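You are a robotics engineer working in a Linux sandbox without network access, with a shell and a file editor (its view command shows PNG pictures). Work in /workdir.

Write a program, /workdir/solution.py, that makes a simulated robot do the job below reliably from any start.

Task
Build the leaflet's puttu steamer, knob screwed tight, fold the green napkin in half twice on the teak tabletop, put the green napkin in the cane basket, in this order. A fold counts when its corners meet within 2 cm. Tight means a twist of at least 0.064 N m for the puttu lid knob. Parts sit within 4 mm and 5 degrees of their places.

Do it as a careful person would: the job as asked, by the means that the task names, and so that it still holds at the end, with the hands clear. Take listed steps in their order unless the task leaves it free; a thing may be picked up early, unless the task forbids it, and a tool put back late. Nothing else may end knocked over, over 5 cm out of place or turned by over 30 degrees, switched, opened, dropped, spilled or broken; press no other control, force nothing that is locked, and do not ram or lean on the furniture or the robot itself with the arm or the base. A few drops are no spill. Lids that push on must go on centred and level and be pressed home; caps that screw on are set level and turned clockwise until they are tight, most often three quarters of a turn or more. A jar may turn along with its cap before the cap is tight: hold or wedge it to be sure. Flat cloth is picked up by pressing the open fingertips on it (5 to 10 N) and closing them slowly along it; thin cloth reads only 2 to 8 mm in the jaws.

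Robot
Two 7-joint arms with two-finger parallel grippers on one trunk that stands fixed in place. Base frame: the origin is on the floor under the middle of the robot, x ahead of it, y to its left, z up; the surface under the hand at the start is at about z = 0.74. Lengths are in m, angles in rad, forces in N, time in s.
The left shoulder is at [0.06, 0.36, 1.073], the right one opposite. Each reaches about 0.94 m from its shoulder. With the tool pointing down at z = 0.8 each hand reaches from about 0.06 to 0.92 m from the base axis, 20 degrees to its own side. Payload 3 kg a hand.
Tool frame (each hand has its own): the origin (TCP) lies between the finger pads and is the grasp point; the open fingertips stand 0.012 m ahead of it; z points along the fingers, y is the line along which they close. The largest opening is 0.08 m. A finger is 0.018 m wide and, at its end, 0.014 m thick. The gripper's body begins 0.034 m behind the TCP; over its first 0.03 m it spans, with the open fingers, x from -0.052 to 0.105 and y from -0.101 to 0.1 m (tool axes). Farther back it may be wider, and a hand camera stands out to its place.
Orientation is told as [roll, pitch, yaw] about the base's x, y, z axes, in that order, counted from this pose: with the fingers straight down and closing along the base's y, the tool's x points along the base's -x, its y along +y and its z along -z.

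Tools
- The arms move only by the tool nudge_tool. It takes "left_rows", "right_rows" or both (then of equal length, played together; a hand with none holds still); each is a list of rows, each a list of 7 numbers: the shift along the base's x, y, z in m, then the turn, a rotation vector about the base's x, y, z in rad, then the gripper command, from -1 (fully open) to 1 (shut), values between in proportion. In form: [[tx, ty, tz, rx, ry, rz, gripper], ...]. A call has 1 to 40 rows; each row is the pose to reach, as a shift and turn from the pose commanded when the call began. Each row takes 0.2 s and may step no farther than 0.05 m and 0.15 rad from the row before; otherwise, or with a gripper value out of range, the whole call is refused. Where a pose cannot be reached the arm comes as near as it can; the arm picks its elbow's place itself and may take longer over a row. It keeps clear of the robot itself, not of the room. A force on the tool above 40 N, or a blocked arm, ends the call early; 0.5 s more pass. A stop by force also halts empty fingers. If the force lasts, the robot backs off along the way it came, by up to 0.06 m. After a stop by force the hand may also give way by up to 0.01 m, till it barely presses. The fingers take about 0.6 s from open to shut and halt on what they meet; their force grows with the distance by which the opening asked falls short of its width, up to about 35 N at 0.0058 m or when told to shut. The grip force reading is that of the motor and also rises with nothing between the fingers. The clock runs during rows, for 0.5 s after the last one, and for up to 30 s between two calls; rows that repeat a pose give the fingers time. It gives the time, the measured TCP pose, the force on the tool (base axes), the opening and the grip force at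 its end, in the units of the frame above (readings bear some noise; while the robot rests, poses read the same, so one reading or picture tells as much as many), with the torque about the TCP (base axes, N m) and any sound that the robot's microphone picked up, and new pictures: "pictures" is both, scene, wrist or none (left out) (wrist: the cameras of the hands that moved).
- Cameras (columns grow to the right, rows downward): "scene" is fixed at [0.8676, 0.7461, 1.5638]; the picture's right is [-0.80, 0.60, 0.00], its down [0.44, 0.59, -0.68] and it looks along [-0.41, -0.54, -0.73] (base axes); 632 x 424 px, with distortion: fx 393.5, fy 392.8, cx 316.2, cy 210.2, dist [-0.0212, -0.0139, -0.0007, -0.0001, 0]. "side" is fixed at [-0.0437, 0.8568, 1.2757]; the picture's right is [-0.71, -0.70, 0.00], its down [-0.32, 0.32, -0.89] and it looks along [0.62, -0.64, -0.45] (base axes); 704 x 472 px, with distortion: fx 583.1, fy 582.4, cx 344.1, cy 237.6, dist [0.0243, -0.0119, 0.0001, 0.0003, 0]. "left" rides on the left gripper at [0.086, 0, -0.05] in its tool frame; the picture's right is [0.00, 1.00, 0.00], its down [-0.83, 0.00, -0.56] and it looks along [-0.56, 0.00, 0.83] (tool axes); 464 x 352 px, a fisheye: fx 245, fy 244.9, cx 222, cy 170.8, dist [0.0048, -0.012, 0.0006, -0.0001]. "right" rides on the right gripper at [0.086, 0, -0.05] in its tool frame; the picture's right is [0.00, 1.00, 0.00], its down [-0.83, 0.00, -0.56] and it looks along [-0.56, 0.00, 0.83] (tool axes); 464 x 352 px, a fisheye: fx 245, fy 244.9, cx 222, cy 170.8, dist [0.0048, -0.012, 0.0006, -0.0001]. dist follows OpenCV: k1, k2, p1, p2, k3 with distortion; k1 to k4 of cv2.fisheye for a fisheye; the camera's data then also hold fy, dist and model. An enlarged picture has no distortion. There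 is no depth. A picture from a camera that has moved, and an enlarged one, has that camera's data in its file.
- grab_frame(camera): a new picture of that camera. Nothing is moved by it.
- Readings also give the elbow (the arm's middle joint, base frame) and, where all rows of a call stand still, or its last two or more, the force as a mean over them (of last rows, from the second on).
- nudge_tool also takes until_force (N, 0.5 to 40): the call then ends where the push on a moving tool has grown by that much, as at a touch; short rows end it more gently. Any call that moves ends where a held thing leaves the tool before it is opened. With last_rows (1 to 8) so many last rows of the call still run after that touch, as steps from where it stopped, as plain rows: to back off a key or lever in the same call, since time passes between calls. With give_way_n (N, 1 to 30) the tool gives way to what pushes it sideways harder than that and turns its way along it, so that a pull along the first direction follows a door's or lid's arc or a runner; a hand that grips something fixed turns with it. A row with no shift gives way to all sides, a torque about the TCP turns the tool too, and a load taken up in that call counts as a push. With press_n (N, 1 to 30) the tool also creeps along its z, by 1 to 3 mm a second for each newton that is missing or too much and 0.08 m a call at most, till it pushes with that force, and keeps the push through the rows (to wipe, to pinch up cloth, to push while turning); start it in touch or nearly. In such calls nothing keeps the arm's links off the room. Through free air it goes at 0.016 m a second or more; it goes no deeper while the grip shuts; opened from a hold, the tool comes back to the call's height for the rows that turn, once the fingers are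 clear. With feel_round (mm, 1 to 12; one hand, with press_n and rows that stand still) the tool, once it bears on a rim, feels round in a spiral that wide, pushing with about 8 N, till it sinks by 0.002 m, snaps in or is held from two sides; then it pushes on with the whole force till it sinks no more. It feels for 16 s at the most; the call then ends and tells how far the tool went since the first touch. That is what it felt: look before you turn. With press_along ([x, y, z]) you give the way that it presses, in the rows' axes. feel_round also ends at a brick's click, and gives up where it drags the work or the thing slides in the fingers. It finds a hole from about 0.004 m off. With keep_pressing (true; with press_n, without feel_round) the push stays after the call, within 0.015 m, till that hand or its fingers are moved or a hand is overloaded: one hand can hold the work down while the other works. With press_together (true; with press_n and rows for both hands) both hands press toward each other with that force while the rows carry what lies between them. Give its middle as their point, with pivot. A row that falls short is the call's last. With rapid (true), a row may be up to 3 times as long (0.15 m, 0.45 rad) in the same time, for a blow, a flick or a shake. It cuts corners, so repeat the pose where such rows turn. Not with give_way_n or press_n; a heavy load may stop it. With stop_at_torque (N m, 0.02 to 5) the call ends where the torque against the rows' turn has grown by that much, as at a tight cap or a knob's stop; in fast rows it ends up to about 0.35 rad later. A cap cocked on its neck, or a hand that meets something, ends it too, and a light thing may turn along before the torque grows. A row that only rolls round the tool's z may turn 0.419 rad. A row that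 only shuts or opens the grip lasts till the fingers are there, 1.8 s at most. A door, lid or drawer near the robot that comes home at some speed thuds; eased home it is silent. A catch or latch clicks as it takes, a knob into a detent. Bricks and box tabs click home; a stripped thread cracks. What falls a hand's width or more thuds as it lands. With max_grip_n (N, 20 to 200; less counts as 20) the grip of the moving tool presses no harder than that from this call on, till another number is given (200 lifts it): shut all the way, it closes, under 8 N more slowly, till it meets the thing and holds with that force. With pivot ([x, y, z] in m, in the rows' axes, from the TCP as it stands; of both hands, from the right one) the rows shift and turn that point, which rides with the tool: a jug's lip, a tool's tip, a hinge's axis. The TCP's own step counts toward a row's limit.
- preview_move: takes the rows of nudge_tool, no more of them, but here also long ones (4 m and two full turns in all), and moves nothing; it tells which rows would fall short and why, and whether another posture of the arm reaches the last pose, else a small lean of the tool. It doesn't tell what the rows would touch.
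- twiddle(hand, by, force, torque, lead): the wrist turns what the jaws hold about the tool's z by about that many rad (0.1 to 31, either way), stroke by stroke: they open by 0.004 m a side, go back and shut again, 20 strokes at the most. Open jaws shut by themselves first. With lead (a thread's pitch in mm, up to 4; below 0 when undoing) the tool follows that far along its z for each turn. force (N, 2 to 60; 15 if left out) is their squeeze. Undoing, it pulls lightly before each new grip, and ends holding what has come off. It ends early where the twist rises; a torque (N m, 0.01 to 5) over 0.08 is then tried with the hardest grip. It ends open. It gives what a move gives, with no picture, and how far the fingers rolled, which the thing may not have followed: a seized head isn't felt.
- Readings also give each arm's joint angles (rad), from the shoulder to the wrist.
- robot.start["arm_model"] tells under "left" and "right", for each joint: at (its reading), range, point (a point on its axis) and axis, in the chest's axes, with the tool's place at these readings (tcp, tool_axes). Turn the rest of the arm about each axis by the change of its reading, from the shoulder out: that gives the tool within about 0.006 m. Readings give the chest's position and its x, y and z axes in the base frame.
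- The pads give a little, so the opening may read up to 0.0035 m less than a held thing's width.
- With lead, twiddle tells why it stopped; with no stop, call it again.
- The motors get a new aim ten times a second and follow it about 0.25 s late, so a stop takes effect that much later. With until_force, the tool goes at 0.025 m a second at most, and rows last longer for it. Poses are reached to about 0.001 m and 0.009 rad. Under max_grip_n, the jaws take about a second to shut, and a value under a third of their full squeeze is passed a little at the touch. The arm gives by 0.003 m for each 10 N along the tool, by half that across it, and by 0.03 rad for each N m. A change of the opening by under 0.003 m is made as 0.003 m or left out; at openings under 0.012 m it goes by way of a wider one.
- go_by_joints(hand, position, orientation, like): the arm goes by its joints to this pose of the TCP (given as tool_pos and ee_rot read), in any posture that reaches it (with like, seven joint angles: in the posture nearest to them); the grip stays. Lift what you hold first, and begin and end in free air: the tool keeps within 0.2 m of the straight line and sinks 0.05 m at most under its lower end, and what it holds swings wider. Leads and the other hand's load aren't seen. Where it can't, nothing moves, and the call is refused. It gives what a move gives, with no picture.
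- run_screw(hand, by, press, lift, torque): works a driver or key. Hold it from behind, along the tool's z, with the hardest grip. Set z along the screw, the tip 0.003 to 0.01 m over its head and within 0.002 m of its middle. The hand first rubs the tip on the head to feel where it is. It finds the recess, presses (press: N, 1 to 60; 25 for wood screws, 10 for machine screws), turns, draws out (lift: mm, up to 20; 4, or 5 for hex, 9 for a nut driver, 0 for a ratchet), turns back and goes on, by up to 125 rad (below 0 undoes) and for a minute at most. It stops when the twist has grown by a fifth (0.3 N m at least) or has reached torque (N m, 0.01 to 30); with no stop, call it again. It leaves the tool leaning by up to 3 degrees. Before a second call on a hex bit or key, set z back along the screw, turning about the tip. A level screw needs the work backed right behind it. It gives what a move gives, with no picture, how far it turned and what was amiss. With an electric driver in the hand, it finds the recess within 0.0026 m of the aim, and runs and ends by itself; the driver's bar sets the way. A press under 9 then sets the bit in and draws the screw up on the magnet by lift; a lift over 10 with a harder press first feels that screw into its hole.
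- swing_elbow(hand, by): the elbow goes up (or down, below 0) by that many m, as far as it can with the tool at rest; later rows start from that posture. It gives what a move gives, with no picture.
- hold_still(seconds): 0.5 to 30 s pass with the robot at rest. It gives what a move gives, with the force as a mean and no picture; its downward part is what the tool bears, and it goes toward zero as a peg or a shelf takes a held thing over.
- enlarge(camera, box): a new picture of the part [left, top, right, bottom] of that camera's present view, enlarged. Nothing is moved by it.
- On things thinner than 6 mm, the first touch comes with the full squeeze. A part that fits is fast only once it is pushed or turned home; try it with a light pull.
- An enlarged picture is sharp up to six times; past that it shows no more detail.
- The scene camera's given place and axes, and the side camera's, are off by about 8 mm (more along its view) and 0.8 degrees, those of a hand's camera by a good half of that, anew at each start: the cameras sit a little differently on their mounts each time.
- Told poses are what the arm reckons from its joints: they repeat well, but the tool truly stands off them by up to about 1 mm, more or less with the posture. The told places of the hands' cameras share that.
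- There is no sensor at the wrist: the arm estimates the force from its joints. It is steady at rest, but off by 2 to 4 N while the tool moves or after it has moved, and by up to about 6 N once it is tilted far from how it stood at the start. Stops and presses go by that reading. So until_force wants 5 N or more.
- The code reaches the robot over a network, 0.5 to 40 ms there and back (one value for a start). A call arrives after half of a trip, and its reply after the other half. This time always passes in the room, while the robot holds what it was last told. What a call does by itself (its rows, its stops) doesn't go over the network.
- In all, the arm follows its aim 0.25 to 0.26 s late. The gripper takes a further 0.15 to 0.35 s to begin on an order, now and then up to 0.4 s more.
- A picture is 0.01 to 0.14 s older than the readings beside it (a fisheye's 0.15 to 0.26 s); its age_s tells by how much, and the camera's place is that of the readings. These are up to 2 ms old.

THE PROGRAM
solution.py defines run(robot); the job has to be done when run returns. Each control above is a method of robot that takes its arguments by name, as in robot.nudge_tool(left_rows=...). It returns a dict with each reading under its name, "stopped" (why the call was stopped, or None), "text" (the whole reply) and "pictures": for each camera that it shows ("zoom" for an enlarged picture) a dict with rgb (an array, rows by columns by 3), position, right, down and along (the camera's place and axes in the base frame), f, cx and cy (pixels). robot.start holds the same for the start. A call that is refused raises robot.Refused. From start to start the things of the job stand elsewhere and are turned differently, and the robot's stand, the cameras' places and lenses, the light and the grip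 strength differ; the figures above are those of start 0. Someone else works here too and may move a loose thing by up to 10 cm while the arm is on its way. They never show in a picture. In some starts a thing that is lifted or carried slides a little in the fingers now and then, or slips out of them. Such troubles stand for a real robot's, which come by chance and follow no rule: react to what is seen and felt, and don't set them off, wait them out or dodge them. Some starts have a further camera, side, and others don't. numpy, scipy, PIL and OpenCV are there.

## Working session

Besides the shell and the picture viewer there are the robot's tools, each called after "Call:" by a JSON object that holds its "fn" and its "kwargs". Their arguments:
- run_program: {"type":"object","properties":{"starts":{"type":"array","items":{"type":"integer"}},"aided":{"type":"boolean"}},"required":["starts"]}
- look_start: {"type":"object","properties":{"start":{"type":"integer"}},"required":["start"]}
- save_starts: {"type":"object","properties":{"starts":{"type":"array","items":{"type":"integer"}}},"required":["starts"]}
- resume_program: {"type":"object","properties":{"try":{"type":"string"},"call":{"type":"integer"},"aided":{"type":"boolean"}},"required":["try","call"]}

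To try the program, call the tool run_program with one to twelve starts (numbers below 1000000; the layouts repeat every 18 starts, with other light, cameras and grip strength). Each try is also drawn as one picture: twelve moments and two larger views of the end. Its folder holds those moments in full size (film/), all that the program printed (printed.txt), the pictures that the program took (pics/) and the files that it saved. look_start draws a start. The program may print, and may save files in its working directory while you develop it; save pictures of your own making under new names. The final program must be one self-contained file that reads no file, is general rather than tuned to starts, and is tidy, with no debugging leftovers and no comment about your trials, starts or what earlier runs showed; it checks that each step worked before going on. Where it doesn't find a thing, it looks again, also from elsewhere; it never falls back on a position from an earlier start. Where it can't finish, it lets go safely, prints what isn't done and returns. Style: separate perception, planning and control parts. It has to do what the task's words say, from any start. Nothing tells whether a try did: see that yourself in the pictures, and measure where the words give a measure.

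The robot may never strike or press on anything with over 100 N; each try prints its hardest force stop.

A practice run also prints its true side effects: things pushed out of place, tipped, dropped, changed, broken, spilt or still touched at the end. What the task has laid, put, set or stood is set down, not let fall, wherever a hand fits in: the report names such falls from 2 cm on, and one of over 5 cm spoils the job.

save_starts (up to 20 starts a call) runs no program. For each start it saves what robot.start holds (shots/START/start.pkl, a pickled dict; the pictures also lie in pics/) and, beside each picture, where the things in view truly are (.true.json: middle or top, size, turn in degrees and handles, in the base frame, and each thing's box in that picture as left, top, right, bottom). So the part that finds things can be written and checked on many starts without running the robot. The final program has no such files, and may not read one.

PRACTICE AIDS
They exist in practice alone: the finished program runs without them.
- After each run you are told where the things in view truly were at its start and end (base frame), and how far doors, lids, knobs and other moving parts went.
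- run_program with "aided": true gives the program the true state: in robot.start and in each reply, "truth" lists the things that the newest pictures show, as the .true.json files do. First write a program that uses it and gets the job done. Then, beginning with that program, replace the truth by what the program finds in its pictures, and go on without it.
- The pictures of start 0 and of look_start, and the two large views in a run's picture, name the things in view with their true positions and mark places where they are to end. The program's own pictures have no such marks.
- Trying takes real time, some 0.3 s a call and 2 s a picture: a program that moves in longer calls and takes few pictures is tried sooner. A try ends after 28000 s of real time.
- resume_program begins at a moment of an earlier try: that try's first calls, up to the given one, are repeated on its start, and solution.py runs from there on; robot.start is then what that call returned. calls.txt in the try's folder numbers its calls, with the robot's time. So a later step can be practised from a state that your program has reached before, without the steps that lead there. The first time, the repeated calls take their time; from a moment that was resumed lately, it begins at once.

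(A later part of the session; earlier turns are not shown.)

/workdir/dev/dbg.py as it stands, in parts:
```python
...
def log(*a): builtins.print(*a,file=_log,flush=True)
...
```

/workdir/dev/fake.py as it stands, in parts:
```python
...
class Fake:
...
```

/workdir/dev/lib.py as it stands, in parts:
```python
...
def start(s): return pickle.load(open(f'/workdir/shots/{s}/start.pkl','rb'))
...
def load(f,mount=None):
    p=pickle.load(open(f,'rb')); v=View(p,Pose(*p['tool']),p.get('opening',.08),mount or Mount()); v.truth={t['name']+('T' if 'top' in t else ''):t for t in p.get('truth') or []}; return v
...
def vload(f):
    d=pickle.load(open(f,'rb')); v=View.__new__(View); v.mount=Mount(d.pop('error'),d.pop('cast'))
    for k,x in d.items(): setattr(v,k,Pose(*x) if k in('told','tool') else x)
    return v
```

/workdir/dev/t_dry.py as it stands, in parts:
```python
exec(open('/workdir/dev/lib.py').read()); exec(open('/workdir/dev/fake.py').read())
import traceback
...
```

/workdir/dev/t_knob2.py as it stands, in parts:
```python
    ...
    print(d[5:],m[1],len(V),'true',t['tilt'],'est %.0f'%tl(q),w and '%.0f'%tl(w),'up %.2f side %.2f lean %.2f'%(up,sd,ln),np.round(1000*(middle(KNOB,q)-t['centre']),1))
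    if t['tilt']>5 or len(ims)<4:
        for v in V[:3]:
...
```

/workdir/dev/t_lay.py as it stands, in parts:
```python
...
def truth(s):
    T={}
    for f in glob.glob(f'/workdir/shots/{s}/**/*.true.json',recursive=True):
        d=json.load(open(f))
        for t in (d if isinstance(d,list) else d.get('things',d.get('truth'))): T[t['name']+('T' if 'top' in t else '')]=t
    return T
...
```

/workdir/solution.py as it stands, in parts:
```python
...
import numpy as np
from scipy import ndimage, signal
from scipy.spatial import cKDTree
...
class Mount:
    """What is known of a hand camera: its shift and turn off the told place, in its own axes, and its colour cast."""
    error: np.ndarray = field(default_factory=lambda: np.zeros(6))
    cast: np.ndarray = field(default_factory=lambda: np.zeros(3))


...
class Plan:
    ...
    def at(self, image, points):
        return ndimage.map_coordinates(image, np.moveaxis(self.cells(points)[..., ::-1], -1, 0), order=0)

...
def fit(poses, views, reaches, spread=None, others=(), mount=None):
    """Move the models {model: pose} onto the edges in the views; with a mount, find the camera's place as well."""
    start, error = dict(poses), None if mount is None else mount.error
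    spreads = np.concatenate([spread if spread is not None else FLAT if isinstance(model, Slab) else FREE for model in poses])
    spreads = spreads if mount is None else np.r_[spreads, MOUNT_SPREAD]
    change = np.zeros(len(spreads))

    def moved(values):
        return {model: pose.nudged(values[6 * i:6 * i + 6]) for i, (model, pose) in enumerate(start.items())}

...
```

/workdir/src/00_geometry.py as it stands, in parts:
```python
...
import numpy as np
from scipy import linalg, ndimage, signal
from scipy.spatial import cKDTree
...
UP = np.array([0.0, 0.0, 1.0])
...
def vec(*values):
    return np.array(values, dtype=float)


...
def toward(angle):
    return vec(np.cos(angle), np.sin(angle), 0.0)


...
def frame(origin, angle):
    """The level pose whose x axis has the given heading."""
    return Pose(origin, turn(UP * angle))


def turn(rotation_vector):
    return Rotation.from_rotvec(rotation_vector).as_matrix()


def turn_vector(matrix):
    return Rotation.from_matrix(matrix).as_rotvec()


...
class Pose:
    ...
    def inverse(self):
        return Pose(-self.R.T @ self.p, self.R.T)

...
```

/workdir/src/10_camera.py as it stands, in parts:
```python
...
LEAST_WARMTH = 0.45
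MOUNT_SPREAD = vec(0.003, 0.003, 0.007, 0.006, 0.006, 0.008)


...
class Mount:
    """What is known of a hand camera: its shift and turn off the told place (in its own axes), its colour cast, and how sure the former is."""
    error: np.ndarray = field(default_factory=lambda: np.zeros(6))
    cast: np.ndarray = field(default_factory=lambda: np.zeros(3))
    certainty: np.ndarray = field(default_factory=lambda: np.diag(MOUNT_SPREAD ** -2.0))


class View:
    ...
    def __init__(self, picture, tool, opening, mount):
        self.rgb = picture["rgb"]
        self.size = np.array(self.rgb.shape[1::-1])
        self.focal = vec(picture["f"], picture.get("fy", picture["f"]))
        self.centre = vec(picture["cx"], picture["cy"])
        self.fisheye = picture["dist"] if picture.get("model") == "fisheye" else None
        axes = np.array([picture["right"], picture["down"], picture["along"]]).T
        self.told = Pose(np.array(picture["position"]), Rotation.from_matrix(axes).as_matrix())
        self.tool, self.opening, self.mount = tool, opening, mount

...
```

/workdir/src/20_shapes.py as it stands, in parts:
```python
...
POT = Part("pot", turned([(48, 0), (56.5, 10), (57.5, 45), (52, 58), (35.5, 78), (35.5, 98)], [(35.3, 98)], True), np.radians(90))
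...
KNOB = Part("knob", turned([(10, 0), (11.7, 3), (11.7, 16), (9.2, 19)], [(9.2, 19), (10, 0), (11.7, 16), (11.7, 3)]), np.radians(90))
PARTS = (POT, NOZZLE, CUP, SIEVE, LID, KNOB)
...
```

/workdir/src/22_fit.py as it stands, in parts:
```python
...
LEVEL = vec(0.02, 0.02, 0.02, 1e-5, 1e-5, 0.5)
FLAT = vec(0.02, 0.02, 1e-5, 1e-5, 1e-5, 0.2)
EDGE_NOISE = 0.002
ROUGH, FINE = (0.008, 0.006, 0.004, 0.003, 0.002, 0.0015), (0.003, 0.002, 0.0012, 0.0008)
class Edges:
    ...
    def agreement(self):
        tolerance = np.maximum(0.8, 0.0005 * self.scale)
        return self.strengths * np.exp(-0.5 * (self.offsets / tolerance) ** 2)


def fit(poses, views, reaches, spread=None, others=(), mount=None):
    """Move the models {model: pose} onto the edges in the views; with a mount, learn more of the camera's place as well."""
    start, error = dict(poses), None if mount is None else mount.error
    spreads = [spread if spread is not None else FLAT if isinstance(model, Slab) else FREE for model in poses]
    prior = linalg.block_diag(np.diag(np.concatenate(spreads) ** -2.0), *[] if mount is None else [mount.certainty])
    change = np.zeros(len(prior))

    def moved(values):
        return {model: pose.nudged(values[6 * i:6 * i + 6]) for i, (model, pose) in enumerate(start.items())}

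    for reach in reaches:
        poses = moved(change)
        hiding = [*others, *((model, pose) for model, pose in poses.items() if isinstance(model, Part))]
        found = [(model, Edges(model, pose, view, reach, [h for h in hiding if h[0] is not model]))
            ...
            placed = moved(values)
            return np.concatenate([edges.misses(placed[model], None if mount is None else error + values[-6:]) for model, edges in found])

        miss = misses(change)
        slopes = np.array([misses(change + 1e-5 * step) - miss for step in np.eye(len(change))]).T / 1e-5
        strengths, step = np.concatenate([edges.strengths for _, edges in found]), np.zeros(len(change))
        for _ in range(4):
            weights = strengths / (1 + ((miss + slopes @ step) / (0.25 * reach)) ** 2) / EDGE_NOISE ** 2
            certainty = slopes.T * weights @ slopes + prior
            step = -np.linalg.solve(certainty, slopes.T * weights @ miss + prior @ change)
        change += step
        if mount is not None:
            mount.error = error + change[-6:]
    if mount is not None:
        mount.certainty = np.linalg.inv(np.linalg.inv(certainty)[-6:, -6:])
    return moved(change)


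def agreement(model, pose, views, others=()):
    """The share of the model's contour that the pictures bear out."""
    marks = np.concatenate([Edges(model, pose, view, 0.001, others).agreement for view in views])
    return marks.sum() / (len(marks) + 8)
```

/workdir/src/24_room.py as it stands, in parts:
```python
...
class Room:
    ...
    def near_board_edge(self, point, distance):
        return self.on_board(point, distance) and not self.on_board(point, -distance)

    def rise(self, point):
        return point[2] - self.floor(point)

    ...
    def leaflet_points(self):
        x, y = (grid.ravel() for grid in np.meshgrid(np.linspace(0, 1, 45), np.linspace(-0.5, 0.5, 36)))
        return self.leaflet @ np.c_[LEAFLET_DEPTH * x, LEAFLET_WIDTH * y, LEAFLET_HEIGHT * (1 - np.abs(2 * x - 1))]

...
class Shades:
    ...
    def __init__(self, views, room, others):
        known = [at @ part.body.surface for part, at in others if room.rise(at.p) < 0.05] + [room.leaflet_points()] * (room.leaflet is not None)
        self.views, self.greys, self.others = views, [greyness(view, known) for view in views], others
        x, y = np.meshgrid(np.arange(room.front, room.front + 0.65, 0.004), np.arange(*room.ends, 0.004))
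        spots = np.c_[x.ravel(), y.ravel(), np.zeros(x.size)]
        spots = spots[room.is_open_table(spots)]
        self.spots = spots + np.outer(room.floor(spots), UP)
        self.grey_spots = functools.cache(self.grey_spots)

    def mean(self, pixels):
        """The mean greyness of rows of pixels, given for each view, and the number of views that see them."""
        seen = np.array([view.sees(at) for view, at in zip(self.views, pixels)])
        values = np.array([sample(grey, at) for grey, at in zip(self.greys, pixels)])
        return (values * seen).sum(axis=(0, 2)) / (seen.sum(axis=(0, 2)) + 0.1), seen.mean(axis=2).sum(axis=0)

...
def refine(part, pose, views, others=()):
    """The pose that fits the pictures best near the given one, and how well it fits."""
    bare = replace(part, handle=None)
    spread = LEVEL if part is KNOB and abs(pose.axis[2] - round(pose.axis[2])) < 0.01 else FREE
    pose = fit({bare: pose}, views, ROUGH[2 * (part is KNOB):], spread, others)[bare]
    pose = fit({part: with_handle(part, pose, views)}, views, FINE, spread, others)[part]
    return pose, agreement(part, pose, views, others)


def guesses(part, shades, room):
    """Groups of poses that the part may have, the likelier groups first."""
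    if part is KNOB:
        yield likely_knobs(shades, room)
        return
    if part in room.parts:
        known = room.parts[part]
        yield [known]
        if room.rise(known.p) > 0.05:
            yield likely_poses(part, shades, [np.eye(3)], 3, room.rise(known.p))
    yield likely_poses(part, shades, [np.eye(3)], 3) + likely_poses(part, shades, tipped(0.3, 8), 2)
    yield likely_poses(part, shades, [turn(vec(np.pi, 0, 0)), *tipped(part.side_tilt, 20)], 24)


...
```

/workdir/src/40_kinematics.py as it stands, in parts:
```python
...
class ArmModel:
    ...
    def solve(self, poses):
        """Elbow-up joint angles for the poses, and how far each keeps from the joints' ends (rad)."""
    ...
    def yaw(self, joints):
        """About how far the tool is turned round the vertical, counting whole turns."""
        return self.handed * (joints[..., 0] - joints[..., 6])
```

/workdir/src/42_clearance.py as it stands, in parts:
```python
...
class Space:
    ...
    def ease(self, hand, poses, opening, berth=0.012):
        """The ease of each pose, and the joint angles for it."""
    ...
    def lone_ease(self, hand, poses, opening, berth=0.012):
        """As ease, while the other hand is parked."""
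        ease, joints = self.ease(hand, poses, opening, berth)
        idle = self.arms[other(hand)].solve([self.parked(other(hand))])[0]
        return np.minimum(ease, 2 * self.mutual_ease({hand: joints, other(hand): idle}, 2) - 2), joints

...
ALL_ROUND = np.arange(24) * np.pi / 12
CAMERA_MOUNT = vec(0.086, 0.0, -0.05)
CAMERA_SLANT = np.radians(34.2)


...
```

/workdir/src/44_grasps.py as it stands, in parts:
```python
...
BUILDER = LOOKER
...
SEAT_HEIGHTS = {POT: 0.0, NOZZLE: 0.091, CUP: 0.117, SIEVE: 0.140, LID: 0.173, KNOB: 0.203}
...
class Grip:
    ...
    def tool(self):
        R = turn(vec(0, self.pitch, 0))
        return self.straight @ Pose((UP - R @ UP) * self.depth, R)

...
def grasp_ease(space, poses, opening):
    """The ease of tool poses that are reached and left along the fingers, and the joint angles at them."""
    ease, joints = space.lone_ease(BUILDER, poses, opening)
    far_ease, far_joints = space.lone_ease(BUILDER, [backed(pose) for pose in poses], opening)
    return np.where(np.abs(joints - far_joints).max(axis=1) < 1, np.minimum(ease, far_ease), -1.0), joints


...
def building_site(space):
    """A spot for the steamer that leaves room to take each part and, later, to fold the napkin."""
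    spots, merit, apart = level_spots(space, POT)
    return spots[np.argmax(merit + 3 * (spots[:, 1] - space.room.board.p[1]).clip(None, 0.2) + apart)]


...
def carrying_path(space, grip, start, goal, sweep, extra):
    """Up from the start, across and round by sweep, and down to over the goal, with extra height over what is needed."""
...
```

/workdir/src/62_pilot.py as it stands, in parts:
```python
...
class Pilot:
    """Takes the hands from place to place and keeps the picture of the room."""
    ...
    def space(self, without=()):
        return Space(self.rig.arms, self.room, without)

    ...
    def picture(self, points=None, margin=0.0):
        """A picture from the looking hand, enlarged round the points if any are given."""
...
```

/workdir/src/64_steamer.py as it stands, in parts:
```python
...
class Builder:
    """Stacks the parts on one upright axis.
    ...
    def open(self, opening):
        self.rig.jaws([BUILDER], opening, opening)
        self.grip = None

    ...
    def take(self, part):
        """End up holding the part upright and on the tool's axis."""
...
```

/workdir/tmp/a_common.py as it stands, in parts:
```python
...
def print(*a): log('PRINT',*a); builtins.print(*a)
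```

View /workdir/tmp/a.png

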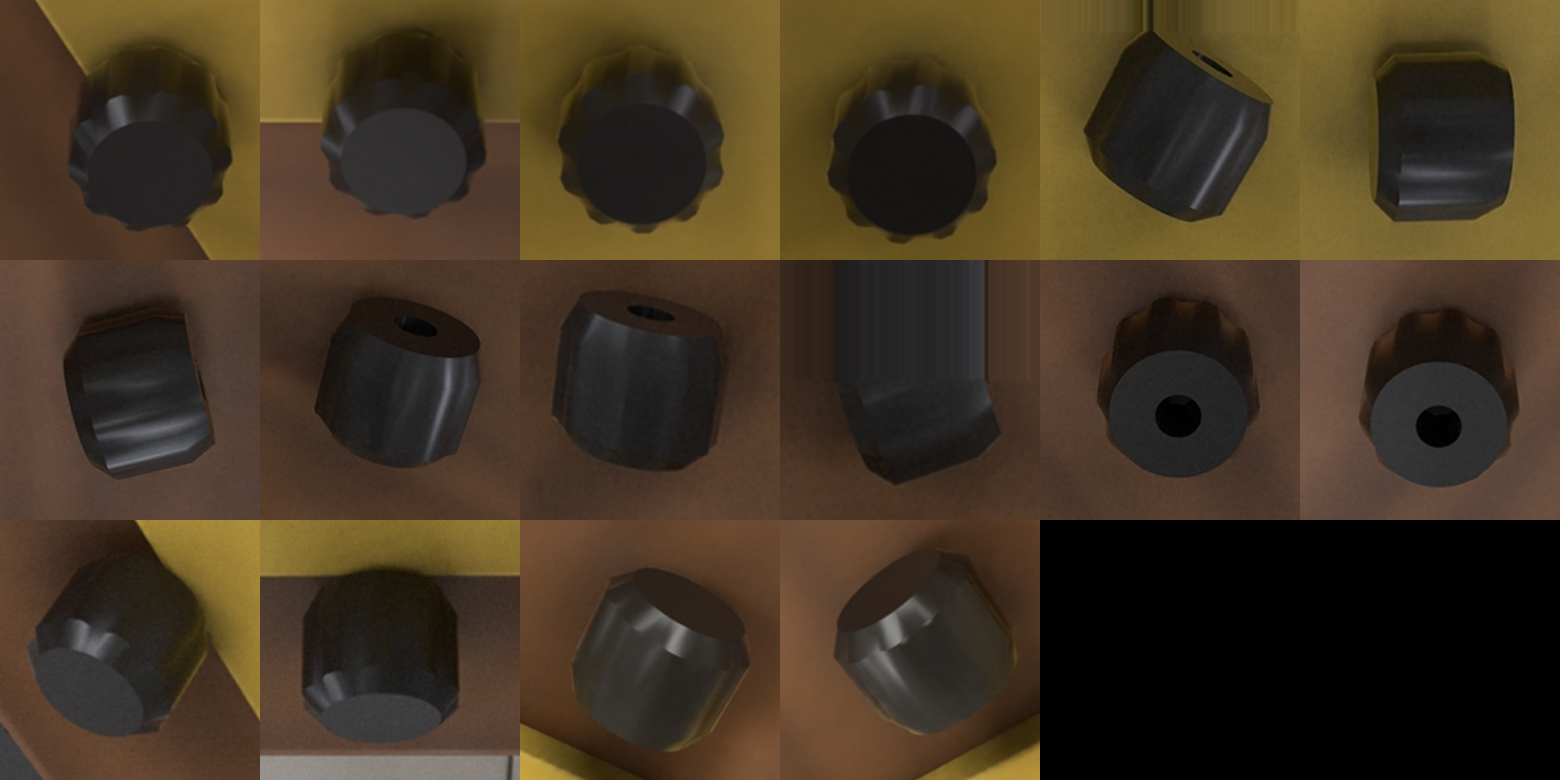

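```bash
cd /workdir; sed -i 's/return self.on_board(point, distance) and not self.on_board(point, -distance)/return bool(self.on_board(point, distance) and not self.on_board(point, -distance))/' src/24_room.py; sed -i 's/len(ims)<4/len(ims)<12/' dev/t_knob2.py; time python3 dev/t_knob2.py; python3 -c "
import pickle,glob
for f in sorted(glob.glob('runs/04*/mount.pkl')): print(f,(pickle.load(open(f,'rb'))[0]*1000).round(1))"
```

```text
043_start17 40 2 true 0 est 0 0 up 0.46 side 0.36 lean 0.43 [1.4 0.4 2. ]
043_start17 42 2 true 0 est 0 0 up 0.47 side 0.33 lean 0.00 [ 2.5 -2.7  0.1]
043_start46 34 2 true 0 est 0 0 up 0.58 side 0.39 lean 0.00 [-1.2  2.6 -0.7]
043_start5 36 2 true 0 est 0 0 up 0.53 side 0.39 lean 0.00 [ 1.3  0.8 -4.5]
044_start109 22 2 true 0 est 90 None up 0.49 side 0.50 lean 0.00 [ 2.9  4.8 -4.3]
044_start111 18 2 true 0 est 0 0 up 0.44 side 0.36 lean 0.00 [1.3 3.1 0.1]
044_start112 26 2 true 0 est 0 0 up 0.65 side 0.43 lean 0.00 [-1.8  0.5 -1.9]
044_start112 28 2 true 0 est 0 0 up 0.64 side 0.42 lean 0.00 [-2.   0.5 -2.6]
044_start112 30 2 true 89 est 90 None up 0.43 side 0.67 lean 0.00 [-2.2 -0.  -4.5]
044_start112 34 2 true 89 est 90 None up 0.46 side 0.68 lean 0.00 [-1.9  0.9 -4.5]
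044_start112 36 3 true 89 est 90 None up 0.33 side 0.59 lean 0.00 [-2.8  0.2 -4.8]
044_start112 39 2 true 180 est 0 180 up 0.54 side 0.46 lean 0.00 [-1.8 -0.7 -3.1]
044_start113 26 2 true 0 est 0 0 up 0.52 side 0.34 lean 0.00 [-1.5 -1.   2.9]
044_start117 22 2 true 0 est 0 0 up 0.44 side 0.35 lean 0.43 [-2.5 -0.1  0.9]
044_start117 24 2 true 0 est 0 0 up 0.58 side 0.41 lean 0.00 [-2.9  1.6  0.2]
044_start118 16 2 true 0 est 0 0 up 0.64 side 0.40 lean 0.00 [-0.5 -1.2 -3.9]
044_start120 18 3 true 32 est 31 None up 0.43 side 0.43 lean 0.58 [-0.9  0.2 -0.8]
044_start121 18 2 true 89 est 90 None up 0.35 side 0.41 lean 0.00 [ 1.8 -1.8  2.4]
044_start121 20 2 true 0 est 0 0 up 0.49 side 0.39 lean 0.00 [2.8 0.2 1.9]
044_start123 20 2 true 0 est 0 0 up 0.52 side 0.38 lean 0.00 [ 0.4 -2.9 -3.5]
044_start124 20 2 true 0 est 0 0 up 0.62 side 0.47 lean 0.52 [ 1.4 -0.4 -2.5]
044_start124 22 2 true 0 est 0 0 up 0.59 side 0.50 lean 0.51 [ 1.2 -0.2 -2.4]
044_start124 24 2 true 0 est 0 0 up 0.61 side 0.44 lean 0.00 [ 1.7 -0.  -2.7]
044_start124 26 2 true 0 est 0 0 up 0.63 side 0.49 lean 0.00 [ 2.3  0.2 -2.6]
runs/043_start17/mount.pkl [-4.3  3.4  4.8 -0.7  4.5 -4.1]
runs/043_start46/mount.pkl [ 0.9 -0.2  5.4  1.6  1.1 -2.2]
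runs/043_start5/mount.pkl [-5.5 -1.5  2.1  1.2  4.5 -3.8]
runs/044_start109/mount.pkl [-1.3 -4.   3.1  1.7  8.2 -6.2]
runs/044_start111/mount.pkl [  1.6   0.1   3.8  -0.2   0.1 -14.5]
runs/044_start112/mount.pkl [ 2.1 -2.4 -2.3 -0.7  3.4 -5.8]
runs/044_start113/mount.pkl [ 2.4  1.5  1.6 -5.5 -6.   1.4]
runs/044_start117/mount.pkl [ 1.7  1.8  4.9 -1.2 -0.  -0.4]
runs/044_start118/mount.pkl [ 1.7  1.8  0.8 -5.6 -2.5  4.8]
runs/044_start120/mount.pkl [-0.  -0.2  1.7  1.8 -0.8 -5.5]
runs/044_start121/mount.pkl [-2.   0.7  5.9 -0.7  6.1 -4.4]
runs/044_start123/mount.pkl [-5.4  0.1 -1.8  7.1  7.2 -3.6]
runs/044_start124/mount.pkl [ 1.   0.1 -1.2 -2.7 -0.2 -5.4]
real	0m9.965s
user	0m9.886s
sys	0m0.252s
```

View /workdir/tmp/a.png

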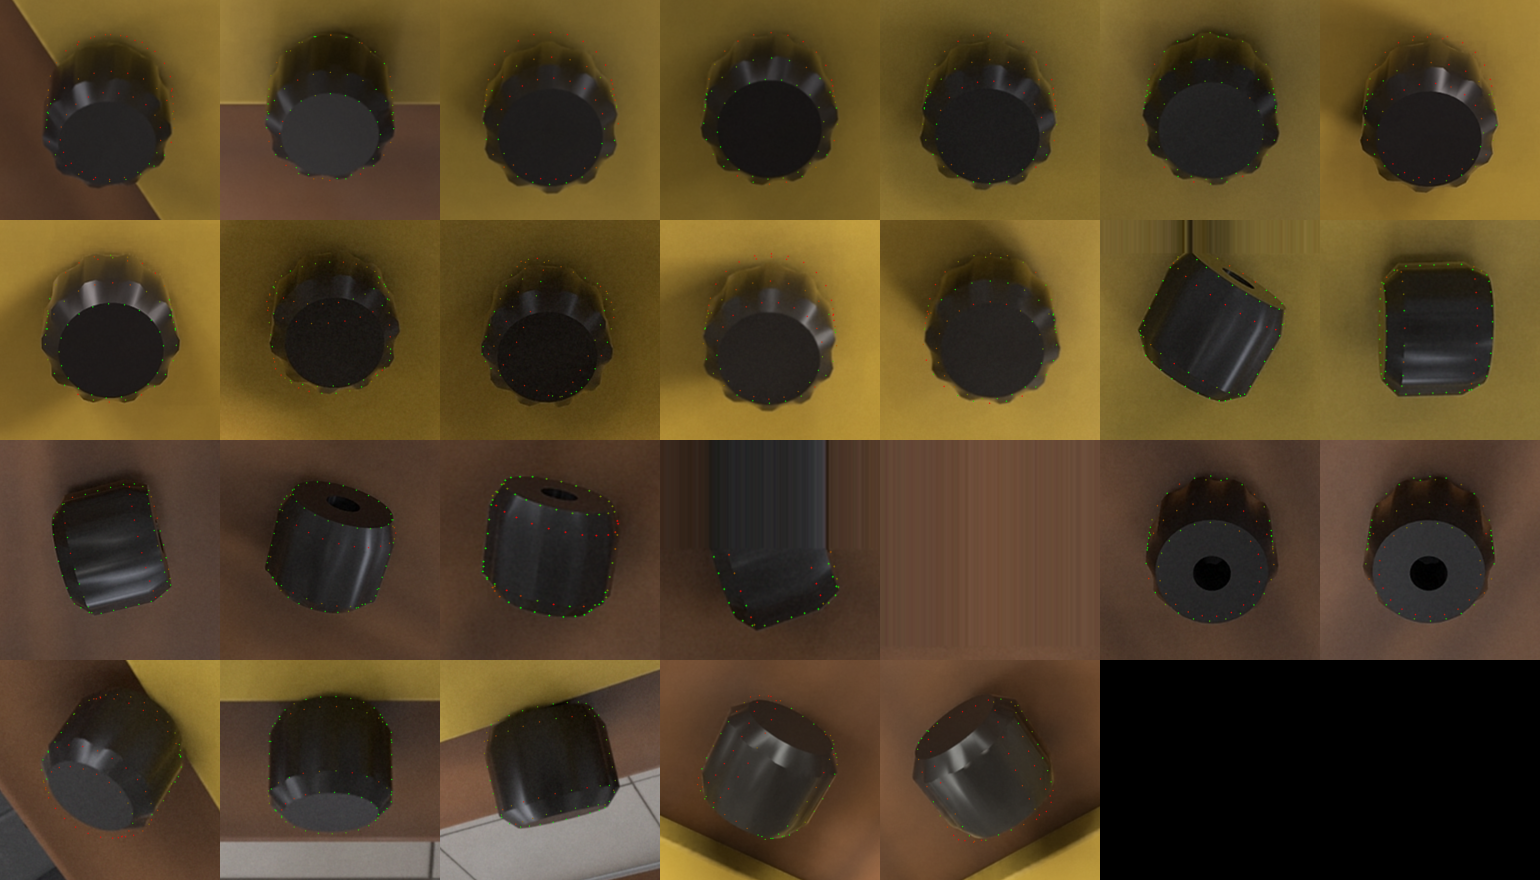

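```bash
cd /workdir; python3 - <<'E'
s=open('src/24_room.py').read()
s=s.replace('''    return pose, agreement(part, pose, views, others)
''','''    if part is KNOB:
        return pose, np.mean([agreement(part, fit({part: pose}, [view], FINE[1:], NUDGE, others)[part], [view], others) for view in views])
    return pose, agreement(part, pose, views, others)
''')
s=s.replace('''        known = [at @ part.body.surface for part, at in others if room.rise(at.p) < 0.05] + [room.leaflet_points()] * (room.leaflet is not None)
''','''        known = [at @ part.body.surface for part, at in others if room.rise(at.p) < 0.05]
        known += [room.napkin] * (len(room.napkin) > 0) + ([] if room.leaflet is None else [room.leaflet_points()])
''')
open('src/24_room.py','w').write(s)
s=open('src/22_fit.py').read()
s=s.replace("FLAT = vec(","NUDGE = vec(0.001, 0.001, 0.001, 1e-5, 1e-5, 1e-5)\nFLAT = vec(")
open('src/22_fit.py','w').write(s)
E
python3 dev/t_knob2.py | cut -c1-100
cat > dev/t_knobplan.py <<'E'
exec(open('/workdir/dev/t_dry.py').read().split("for n in map")[0])
import collections
rng=np.random.default_rng(int(sys.argv[1])); 
for n in map(int,sys.argv[2:]):
  for tilt in (32,90,180):
    out=[]; D=pickle.load(open('tmp/room%d.pkl'%n,'rb')); P=Pilot(Fake(n%18)); R=P.room; R.front,R.ends,R.napkin=D['front'],D['ends'],D['napkin']
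    for k in('board','basket','leaflet'): setattr(R,k,Pose(*D[k]))
    R.parts={S:Pose(*D['parts'][S.name]) for S in PARTS}; t=load('runs/027_start%d/s2.pkl'%n).truth['puttu lid knob']
    site=building_site(P.space([POT]))
    for S in PARTS[:-1]: R.parts[S]=frame(site+UP*SEAT_HEIGHTS[S],rng.uniform(0,6.28))
    Rk=turn(toward(-np.pi/2 if n==30 and tilt==32 else rng.uniform(0,6.28))*np.radians(tilt)); R.parts[KNOB]=Pose(np.array(t['centre'])-Rk@(UP*.0095),Rk)
    B=Builder(P); t0=time.time()
    try: B.take(KNOB)
    except Exception as e: print('EXC',e)
    print(n,tilt,'robot %.0f s cpu %.0f s'%(P.rig.readings['time'],time.time()-t0),np.round(t['centre'],2),' '.join(out),flush=True)
E
(timeout 500 python3 dev/t_knobplan.py 0 19 20 21 22 23 26 > tmp/o1.txt 2>&1 & timeout 500 python3 dev/t_knobplan.py 0 28 30 31 32 33 35 > tmp/o2.txt 2>&1; wait); cat tmp/o1.txt tmp/o2.txt | cut -c1-200
```

```text
043_start17 40 2 true 0 est 0 0 up 0.48 side 0.35 lean 0.41 [1.4 0.4 2. ]
043_start17 42 2 true 0 est 0 0 up 0.47 side 0.31 lean 0.00 [ 2.5 -2.7  0.1]
043_start46 34 2 true 0 est 0 0 up 0.59 side 0.36 lean 0.00 [-1.2  2.6 -0.7]
043_start5 36 2 true 0 est 0 0 up 0.56 side 0.37 lean 0.00 [ 1.3  0.8 -4.5]
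044_start109 22 2 true 0 est 0 0 up 0.55 side 0.48 lean 0.00 [ 2.1  4.8 -2.6]
044_start111 18 2 true 0 est 0 0 up 0.46 side 0.35 lean 0.00 [1.3 3.1 0.1]
044_start112 26 2 true 0 est 0 0 up 0.63 side 0.42 lean 0.00 [-1.8  0.5 -1.9]
044_start112 28 2 true 0 est 0 0 up 0.61 side 0.40 lean 0.00 [-2.   0.5 -2.6]
044_start112 30 2 true 89 est 90 None up 0.40 side 0.63 lean 0.00 [-2.2  0.  -4.6]
044_start112 34 2 true 89 est 90 None up 0.44 side 0.65 lean 0.00 [-1.9  0.9 -4.5]
044_start112 36 3 true 89 est 90 None up 0.19 side 0.38 lean 0.00 [-2.8  0.  -5.2]
044_start112 39 2 true 180 est 0 180 up 0.51 side 0.44 lean 0.00 [-1.8 -0.7 -3.1]
044_start113 26 2 true 0 est 0 0 up 0.51 side 0.32 lean 0.00 [-1.5 -1.   2.9]
044_start117 22 2 true 0 est 0 0 up 0.43 side 0.33 lean 0.42 [-2.5 -0.1  0.9]
044_start117 24 2 true 0 est 0 0 up 0.60 side 0.38 lean 0.00 [-2.9  1.6  0.2]
044_start118 16 2 true 0 est 0 0 up 0.61 side 0.38 lean 0.00 [-0.5 -1.2 -3.9]
044_start120 18 3 true 32 est 31 None up 0.43 side 0.42 lean 0.63 [-0.9  0.2 -0.8]
044_start121 18 2 true 89 est 90 None up 0.35 side 0.41 lean 0.00 [ 1.9 -1.3  3. ]
044_start121 20 2 true 0 est 0 0 up 0.48 side 0.38 lean 0.00 [2.8 0.2 1.9]
044_start123 20 2 true 0 est 0 0 up 0.52 side 0.37 lean 0.00 [ 0.4 -2.9 -3.5]
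044_start124 20 2 true 0 est 0 0 up 0.60 side 0.45 lean 0.49 [ 1.4 -0.4 -2.5]
044_start124 22 2 true 0 est 0 0 up 0.60 side 0.47 lean 0.48 [ 1.2 -0.2 -2.4]
044_start124 24 2 true 0 est 0 0 up 0.61 side 0.42 lean 0.00 [ 1.7 -0.  -2.7]
044_start124 26 2 true 0 est 0 0 up 0.61 side 0.47 lean 0.00 [ 2.3  0.2 -2.6]
19 32 robot 45 s cpu 1 s [0.41 0.55 0.76] [knob pitch 0.5 left 0.0]
Taking the knob: there is no way to carry the knob to its place.
EXC there is no way to carry the knob to its place
19 90 robot 21 s cpu 2 s [0.41 0.55 0.76] [knob pitch -0.9 left 0.5]
19 180 robot 74 s cpu 2 s [0.41 0.55 0.76] [knob pitch -2.4 left 2.0] [knob pitch -0.9 left 0.5]
20 32 robot 41 s cpu 1 s [0.7  0.35 0.76] [knob pitch 0.6 left 0.0]
20 90 robot 46 s cpu 1 s [0.7  0.35 0.76] [knob pitch 1.3 left 0.6]
20 180 robot 67 s cpu 2 s [0.7  0.35 0.76] [knob pitch 2.7 left 2.0] [knob pitch -0.9 left 0.5]
21 32 robot 42 s cpu 2 s [0.39 0.39 0.76] [knob pitch -0.4 left 0.0]
21 90 robot 46 s cpu 2 s [0.39 0.39 0.76] [knob pitch 1.2 left 0.5]
Taking the knob: there is no way to carry the knob to its place.
EXC there is no way to carry the knob to its place
21 180 robot 19 s cpu 2 s [0.39 0.39 0.76] [knob pitch 2.7 left 2.0]
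22 32 robot 41 s cpu 1 s [0.3  0.45 0.76] [knob pitch 0.1 left 0.0]
22 90 robot 72 s cpu 2 s [0.3  0.45 0.76] [knob pitch 1.9 left 1.2] [knob pitch 1.2 left 0.5]
Taking the knob: nudge_tool was refused: turn too long.
22 180 robot 69 s cpu 2 s [0.3  0.45 0.76] [knob pitch 2.7 left 2.0] [knob pitch 1.2 left 0.5]
23 32 robot 38 s cpu 1 s [0.44 0.53 0.76] [knob pitch -0.4 left 0.0]
23 90 robot 75 s cpu 2 s [0.44 0.53 0.76] [knob pitch 1.4 left 0.7] [knob pitch 1.2 left 0.5]
23 180 robot 76 s cpu 2 s [0.44 0.53 0.76] [knob pitch -2.3 left 1.9] [knob pitch -0.9 left 0.5]
26 32 robot 41 s cpu 1 s [0.76 0.57 0.75] [knob pitch -0.1 left 0.0]
26 90 robot 70 s cpu 2 s [0.76 0.57 0.75] [knob pitch -1.3 left 0.9] [knob pitch 1.1 left 0.4]
26 180 robot 68 s cpu 2 s [0.76 0.57 0.75] [knob pitch 2.8 left 2.1] [knob pitch 1.2 left 0.5]
28 32 robot 42 s cpu 1 s [0.36 0.58 0.76] [knob pitch 0.5 left 0.0]
Taking the knob: there is no way to carry the knob to its place.
EXC there is no way to carry the knob to its place
28 90 robot 21 s cpu 2 s [0.36 0.58 0.76] [knob pitch -0.9 left 0.5]
28 180 robot 76 s cpu 2 s [0.36 0.58 0.76] [knob pitch -2.3 left 1.9] [knob pitch -0.9 left 0.5]
30 32 robot 45 s cpu 1 s [0.26 0.49 0.75] [knob pitch 0.7 left 0.0]
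30 90 robot 75 s cpu 2 s [0.26 0.49 0.75] [knob pitch 2.0 left 1.3] [knob pitch -0.9 left 0.5]
30 180 robot 68 s cpu 2 s [0.26 0.49 0.75] [knob pitch -2.5 left 2.1] [knob pitch -0.9 left 0.5]
31 32 robot 44 s cpu 1 s [0.4  0.59 0.75] [knob pitch -0.1 left 0.0]
31 90 robot 44 s cpu 1 s [0.4  0.59 0.75] [knob pitch -1.1 left 0.7]
31 180 robot 72 s cpu 2 s [0.4  0.59 0.75] [knob pitch -2.5 left 2.1] [knob pitch -0.9 left 0.5]
32 32 robot 45 s cpu 1 s [0.49 0.55 0.76] [knob pitch 0.5 left 0.0]
32 90 robot 48 s cpu 1 s [0.49 0.55 0.76] [knob pitch 1.3 left 0.6]
32 180 robot 69 s cpu 2 s [0.49 0.55 0.76] [knob pitch 2.8 left 2.1] [knob pitch 1.2 left 0.5]
33 32 robot 43 s cpu 1 s [0.52 0.51 0.76] [knob pitch 0.5 left 0.0]
33 90 robot 45 s cpu 1 s [0.52 0.51 0.76] [knob pitch 1.3 left 0.6]
33 180 robot 72 s cpu 2 s [0.52 0.51 0.76] [knob pitch 2.7 left 2.0] [knob pitch 1.2 left 0.5]
Taking the knob: there is no way to carry the knob to its place.
EXC there is no way to carry the knob to its place
35 32 robot 18 s cpu 2 s [0.28 0.46 0.76] [knob pitch 0.8 left 0.1]
35 90 robot 49 s cpu 1 s [0.28 0.46 0.76] [knob pitch -0.9 left 0.5]
35 180 robot 73 s cpu 2 s [0.28 0.46 0.76] [knob pitch -2.3 left 1.9] [knob pitch -0.9 left 0.5]
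```

```bash
cd /workdir; python3 - <<'E'
import sys; sys.path.insert(0,'dev')
from lib import *
for i in (1,2,4,5,6,7,22,23):
    v=vload('runs/044_start109/v%02d.vw'%i); L=v.tool.inverse()@v.told
    print(i,L.p,L.R[:,2],L.R[:,0],v.focal,v.centre,v.size,v.fisheye)
E
```

```text
1 [ 0.0872 -0.0014 -0.0512] [-0.5612  0.0004  0.8277] [0.0016 1.     0.0006] [311.8 311.8] [234.1 343.1] [464 464] None
2 [ 0.0877  0.0013 -0.0512] [-0.563   0.0004  0.8265] [-0.0002  1.     -0.0006] [312.6 312.6] [234.1 342. ] [464 464] None
4 [ 0.0857  0.0013 -0.051 ] [-0.5634  0.0009  0.8262] [ 0.0016  1.     -0.0001] [446.2 446.2] [233.1 351.3] [464 464] None
5 [ 0.0843  0.0002 -0.0512] [-0.5631  0.0005  0.8264] [ 0.0007  1.     -0.0001] [445.3 445.3] [233.1 353.6] [464 464] None
6 [ 0.0844  0.0007 -0.0508] [-0.5635 -0.0001  0.8261] [0.0019 1.     0.0014] [498.6 498.6] [233.2 359.4] [464 464] None
7 [ 0.085  -0.0012 -0.0509] [-0.5631 -0.001   0.8264] [-0.0004  1.      0.001 ] [501.8 501.8] [231.8 361.1] [464 464] None
22 [ 0.0846  0.0006 -0.0513] [-0.5622  0.0007  0.827 ] [0.0024 1.     0.0007] [863.7 863.7] [231.8 425.7] [464 464] None
23 [ 0.0859  0.0017 -0.0512] [-0.5623  0.0001  0.8269] [0.001  1.     0.0006] [872.4 872.4] [237.8 425.6] [464 464] None
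```

```bash
cd /workdir; python3 - <<'E'
import sys; sys.path.insert(0,'dev')
from lib import *
import re
for d in sorted(glob.glob('runs/044_*')):
    O=[];A=[]
    for f in sorted(glob.glob(d+'/v*.vw'))[:24]:
        v=vload(f); O.append(1000*(v.told.p-v.tool@CAMERA_MOUNT))
        R0=v.tool.R@turn(vec(0,-CAMERA_SLANT,0))@np.array([[0,-1,0],[1,0,0],[0,0,1.]]); A.append(1000*turn_vector(v.told.R@R0.T))
    E=np.array([[float(x) for x in m[1].split()] for m in re.finditer(r'inspect .* (?:nozzle|sieve|lid) err \[(.*?)\]',open(d+'/log.txt').read())])
    print(d[9:],'off',np.round(np.mean(O,0),1),np.round(np.std(O,0),1),'rot',np.round(np.mean(A,0),1),np.round(np.std(A,0),1),'vis',np.round(np.median(E,0),1) if len(E) else '')
E
python3 - <<'E'
import pickle,numpy as np
for s in (0,1,2,3):
    S=pickle.load(open('/workdir/shots/%d/start.pkl'%s,'rb')); print(S['chest position'],S['chest axes'],S['left_tool_pos'],S['pictures']['left']['position'],S['left_ee_rot'])
E
```

```text
start109 off [1.  1.4 1.1] [0.2 0.2 0.2] rot [-0.  -1.1  1.2] [0.6 0.7 0.8] vis [2.4 2.6 0.8]
start111 off [1.4 1.4 1.1] [0.2 0.2 0.2] rot [ 0.4  0.8 -0.7] [0.5 0.6 0.7] vis [ 1.2  1.6 -1.4]
start112 off [-2.   0.4  1.2] [0.2 0.2 0.1] rot [0.6 0.2 1.2] [0.7 0.7 0.7] vis [-2.   0.2 -0.2]
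start113 off [-1.9 -1.   1.2] [0.2 0.2 0.2] rot [-0.1 -0.   0.7] [0.8 0.7 0.7] vis [-1.9 -1.1  0.2]
start116 off [ 0.9 -1.7  1.2] [0.2 0.2 0.2] rot [-1.2  0.9 -0.4] [0.6 0.6 0.6] vis [ 0.6 -1.3 -1.1]
start117 off [-1.8  0.   1.1] [0.2 0.2 0.2] rot [0.5 1.  0.3] [0.5 0.7 0.7] vis [-1.6  0.4  0.4]
start118 off [-2.1 -0.4  1.3] [0.3 0.2 0.2] rot [-0.3 -0.9 -0.6] [0.6 0.6 0.7] vis [-2.1 -0.9 -1.4]
start120 off [-0.8  2.1  1.2] [0.2 0.2 0.1] rot [-0.2 -0.1 -0.6] [0.5 0.6 0.7] vis [-1.2  1.9 -0.2]
start121 off [ 1.4 -0.8  1. ] [0.2 0.2 0.2] rot [1.4 0.5 0.3] [0.7 0.7 0.7] vis [ 2.  -1.4 -0.6]
start123 off [ 1.  -1.1  1. ] [0.2 0.2 0.2] rot [-1.1 -0.2  0.9] [0.6 0.6 0.6] vis [ 1.2 -1.5 -2. ]
start124 off [1.8 0.7 1.1] [0.2 0.2 0.1] rot [-0.6 -0.2  0.4] [0.6 0.6 0.6] vis [ 1.8  1.3 -0.7]
start125 off [-0.9 -1.6  1.2] [0.2 0.2 0.2] rot [ 0.4 -0.7 -0.1] [0.6 0.7 0.4] vis [-1.1 -2.6  0.1]
[0.0001, 0.0001, 1.073] [[1.0, 0.0004, 0.0], [-0.0004, 1.0, 0.0], [0.0, 0.0, 1.0]] [0.5018, 0.4101, 1.0418] [0.4139 0.4108 1.0932] [0.0, 0.0, 0.0]
[0.0001, 0.0002, 1.073] [[1.0, 0.0, 0.0], [0.0, 1.0, 0.0], [0.0, 0.0, 1.0]] [0.4109, 0.4566, 1.0768] [0.3254 0.4552 1.1278] [0.0, 0.0, -0.002]
[-0.0, -0.0, 1.0731] [[1.0, 0.0004, 0.0], [-0.0004, 1.0, 0.0], [0.0, 0.0, 1.0]] [0.4678, 0.3763, 1.0757] [0.3801 0.376  1.1266] [0.0, 0.0, 0.0]
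[0.0001, 0.0001, 1.0731] [[1.0, 0.0004, 0.0], [-0.0004, 1.0, 0.0], [0.0, 0.0, 1.0]] [0.4944, 0.3331, 1.0661] [0.4072 0.3323 1.1172] [-0.002, 0.0, 0.002]
```

```bash
cd /workdir; python3 - <<'E'
s=open('src/22_fit.py').read()
s=s.replace('''    """Move the models {model: pose} onto the edges in the views; with a mount, learn more of the camera's place as well."""''','''    """Move the models {model: pose} onto the edges in the views; with a mount, find the camera's place as well."""''')
s=s.replace('''    prior = linalg.block_diag(np.diag(np.concatenate(spreads) ** -2.0), *[] if mount is None else [mount.certainty])
''','''    prior = np.diag(np.concatenate(spreads + [MOUNT_SPREAD] * (mount is not None)) ** -2.0)
''')
s=s.replace('''            certainty = slopes.T * weights @ slopes + prior
            step = -np.linalg.solve(certainty, slopes.T * weights @ miss + prior @ change)
''','''            step = -np.linalg.solve(slopes.T * weights @ slopes + prior, slopes.T * weights @ miss + prior @ change)
''')
s=s.replace('''    if mount is not None:
        mount.certainty = np.linalg.inv(np.linalg.inv(certainty)[-6:, -6:])
''','')
s=s.replace("EDGE_NOISE =","MOUNT_SPREAD = vec(0.003, 0.003, 0.007, 0.006, 0.006, 0.008)\nEDGE_NOISE =")
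open('src/22_fit.py','w').write(s)
s=open('src/10_camera.py').read()
s=s.replace("MOUNT_SPREAD = vec(0.003, 0.003, 0.007, 0.006, 0.006, 0.008)\n","CAMERA_MOUNT = vec(0.086, 0.0, -0.05)\nCAMERA_SLANT = np.radians(34.2)\n")
s=s.replace("""its shift and turn off the told place (in its own axes), its colour cast, and how sure the former is.""","""its shift and turn off the told place, in its own axes, and its colour cast.""")
s=s.replace("""    certainty: np.ndarray = field(default_factory=lambda: np.diag(MOUNT_SPREAD ** -2.0))
""","")
s=s.replace('''Pose(np.array(picture["position"]), Rotation''','''Pose(tool @ CAMERA_MOUNT, Rotation''')
open('src/10_camera.py','w').write(s)
s=open('src/00_geometry.py').read()
s=s.replace("from scipy import linalg, ndimage, signal","from scipy import ndimage, signal")
open('src/00_geometry.py','w').write(s)
s=open('src/42_clearance.py').read()
s=s.replace("CAMERA_MOUNT = vec(0.086, 0.0, -0.05)\nCAMERA_SLANT = np.radians(34.2)\n","")
open('src/42_clearance.py','w').write(s)
s=open('dev/lib.py').read()
s=s.replace("""setattr(v,k,Pose(*x) if k in('told','tool') else x)
""","""setattr(v,k,Pose(*x) if k in('told','tool') else x)
    v.told=Pose(v.tool@CAMERA_MOUNT,v.told.R)
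""")
open('dev/lib.py','w').write(s)
E
cat > tmp/dbgk.py <<'E'
s=open('/workdir/dev/t_knobplan.py').read()
pre,post=s.split("rng=")
exec(pre)
_pt=plan_transfer
def plan_transfer(space,grip,start,goals):
    try: return _pt(space,grip,start,goals)
    except StepFailed:
        arm=space.arms[BUILDER]; ease,joints=grasp_ease(space,goals,grip.width); print(' goal',goals[0].p,'start',start.p,start.axis,'ease',np.round(ease,1))
        sweeps=arm.yaw(joints)-arm.yaw(arm.solve([start])[0]); ranked=[i for i in np.argsort(.15*np.abs(sweeps)-ease) if ease[i]>0]
        for i in ranked[:2]:
            path=carrying_path(space,grip,start,goals[i],sweeps[i],0); e,j=space.lone_ease(BUILDER,path,grip.width); print('  ',np.round(sweeps[i],1),np.round(e,1),np.round(arm.solve(path)[1],2),np.round([p.p[2] for p in path],2),np.abs(np.diff(j,axis=0)).max())
        raise
exec("rng="+post)
E
python3 tmp/dbgk.py 0 19 20 21 2>&1 | cut -c1-220 | awk '!s[$0]++'; python3 tmp/dbgk.py 0 28 30 31 32 33 35 2>&1 | cut -c1-220 | awk '!s[$0]++' | grep -v "^3[0-3]"
```

```text
19 32 robot 45 s cpu 1 s [0.41 0.55 0.76] [knob pitch 0.5 left 0.0]
 goal [0.438  0.5422 0.771 ] start [0.4092 0.5437 0.7657] [-0.0242  0.6213 -0.7832] ease [ 0.7  0.7  0.7  0.7  1.   1.   1.   0.3  0.3 -1.  -0.8 -0.9 -0.9 -0.9 -0.9 -0.9 -1.1  0.7  0.7  0.7  0.7  0.7  0.7  0.7]
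   -2.1 [ 1.   1.   1.   1.   1.   1.   1.  -0.2  0.   0.4  1.   1.   1.   1. ] [ 0.41  0.4   0.39  0.39  0.41  0.45  0.5  -0.01  0.02  0.07  0.5   0.46  0.44  0.44] [0.79 0.8  0.8  0.8  0.8  0.8  0.8  0.8  0.8  0.8  0.8
   -2.1 [ 1.   1.   1.   1.   1.  -0.4 -0.2  0.3  1.   1.   1.   1.   1. ] [ 0.41  0.4   0.38  0.44  0.39 -0.04 -0.01  0.06  0.5   0.48  0.46  0.46  0.46] [0.79 0.8  0.8  0.8  0.8  0.8  0.8  0.8  0.8  0.8  0.8  0.8  0.8 
Taking the knob: there is no way to carry the knob to its place.
EXC there is no way to carry the knob to its place
19 90 robot 21 s cpu 2 s [0.41 0.55 0.76] [knob pitch -0.9 left 0.5]
19 180 robot 74 s cpu 2 s [0.41 0.55 0.76] [knob pitch -2.4 left 2.0] [knob pitch -0.9 left 0.5]
20 32 robot 41 s cpu 1 s [0.7  0.35 0.76] [knob pitch 0.6 left 0.0]
20 90 robot 46 s cpu 1 s [0.7  0.35 0.76] [knob pitch 1.3 left 0.6]
20 180 robot 67 s cpu 2 s [0.7  0.35 0.76] [knob pitch 2.7 left 2.0] [knob pitch -0.9 left 0.5]
21 32 robot 42 s cpu 1 s [0.39 0.39 0.76] [knob pitch -0.4 left 0.0]
21 90 robot 46 s cpu 2 s [0.39 0.39 0.76] [knob pitch 1.2 left 0.5]
 goal [0.4713 0.3876 0.77  ] start [0.3835 0.3891 0.7667] [ 0.4068 -0.131  -0.9041] ease [ 0.9  0.9  0.9  0.9  0.9  0.9  0.9  0.9  0.9  0.9  0.9  0.9  0.9  0.9  0.9  0.9  0.9  0.9  0.9 -1.  -1.3 -1.2  0.9  0.9]
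   2.4 [ 1.   1.  -0.1  0.1  0.2  0.1 -0.1  1.   1.   1.   1.   1.   1. ] [0.3  0.33 0.   0.03 0.04 0.03 0.01 0.44 0.42 0.39 0.44 0.53 0.53] [0.79 0.8  0.8  0.8  0.8  0.8  0.8  0.8  0.8  0.8  0.8  0.8  0.8 ] 3.4399876793
   2.4 [ 1.   1.  -0.2 -0.2 -0.3 -0.3  1.   1.   1.   1.   1.   1.   1. ] [ 0.3   0.33 -0.01 -0.01 -0.02 -0.02  0.42  0.4   0.37  0.42  0.5   0.61  0.61] [0.79 0.8  0.8  0.8  0.8  0.8  0.8  0.8  0.8  0.8  0.8  0.8  0.8 ]
21 180 robot 19 s cpu 2 s [0.39 0.39 0.76] [knob pitch 2.7 left 2.0]
28 32 robot 42 s cpu 1 s [0.36 0.58 0.76] [knob pitch 0.5 left 0.0]
 goal [0.392  0.6047 0.771 ] start [0.3602 0.5717 0.7657] [-0.0242  0.6213 -0.7832] ease [ 1.   1.   1.   1.   1.   1.   1.   1.   0.2  0.2 -0.7 -0.9 -0.9 -0.9 -0.9 -0.9 -1.   0.3  0.7  0.7  0.7  0.7  0.7  1. ]
   -2.1 [ 1.   1.   1.   1.   1.   1.  -0.2  0.3  0.3  1.   1.   1.   1. ] [ 0.33  0.34  0.36  0.38  0.41  0.33 -0.01  0.07  0.06  0.42  0.41  0.44  0.44] [0.79 0.8  0.8  0.8  0.8  0.8  0.8  0.8  0.8  0.8  0.8  0.8  0.8 
   -2.1 [ 1.   1.   1.   1.   1.   1.  -0.5 -0.4 -0.2  0.   1.   1.   1.   1. ] [ 0.33  0.34  0.36  0.36  0.38  0.42 -0.05 -0.04 -0.01  0.02  0.44  0.42  0.42  0.42] [0.79 0.8  0.8  0.8  0.8  0.8  0.8  0.8  0.8  0.8  0.8
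Taking the knob: there is no way to carry the knob to its place.
EXC there is no way to carry the knob to its place
28 90 robot 21 s cpu 2 s [0.36 0.58 0.76] [knob pitch -0.9 left 0.5]
28 180 robot 76 s cpu 2 s [0.36 0.58 0.76] [knob pitch -2.3 left 1.9] [knob pitch -0.9 left 0.5]
 goal [0.4414 0.519  0.7672] start [0.2821 0.4639 0.7672] [-0.1279 -0.2193 -0.9672] ease [ 0.7  0.7  0.7  0.7  0.7  0.7  0.7 -5.  -1.3 -1.3  0.7  0.7  0.7  0.7  0.7  0.7  0.7  0.7  0.7  0.7  0.7  0.7  0.7  0.7]
   0.0 [-0.   0.2  0.7  1.   1.   1.   1.   1.   1. ] [0.02 0.05 0.13 0.2  0.26 0.32 0.38 0.44 0.4 ] [0.79 0.8  0.8  0.8  0.8  0.8  0.8  0.8  0.8 ] 0.32712379288598176
   0.1 [-0.   0.2  1.   1.   1.   1. ] [0.02 0.05 0.26 0.52 0.8  0.8 ] [0.79 0.8  0.8  0.8  0.8  0.8 ] 0.28607081146606683
35 32 robot 18 s cpu 2 s [0.28 0.46 0.76] [knob pitch 0.8 left 0.1]
35 90 robot 49 s cpu 1 s [0.28 0.46 0.76] [knob pitch -0.9 left 0.5]
35 180 robot 73 s cpu 2 s [0.28 0.46 0.76] [knob pitch -2.3 left 1.9] [knob pitch -0.9 left 0.5]
```

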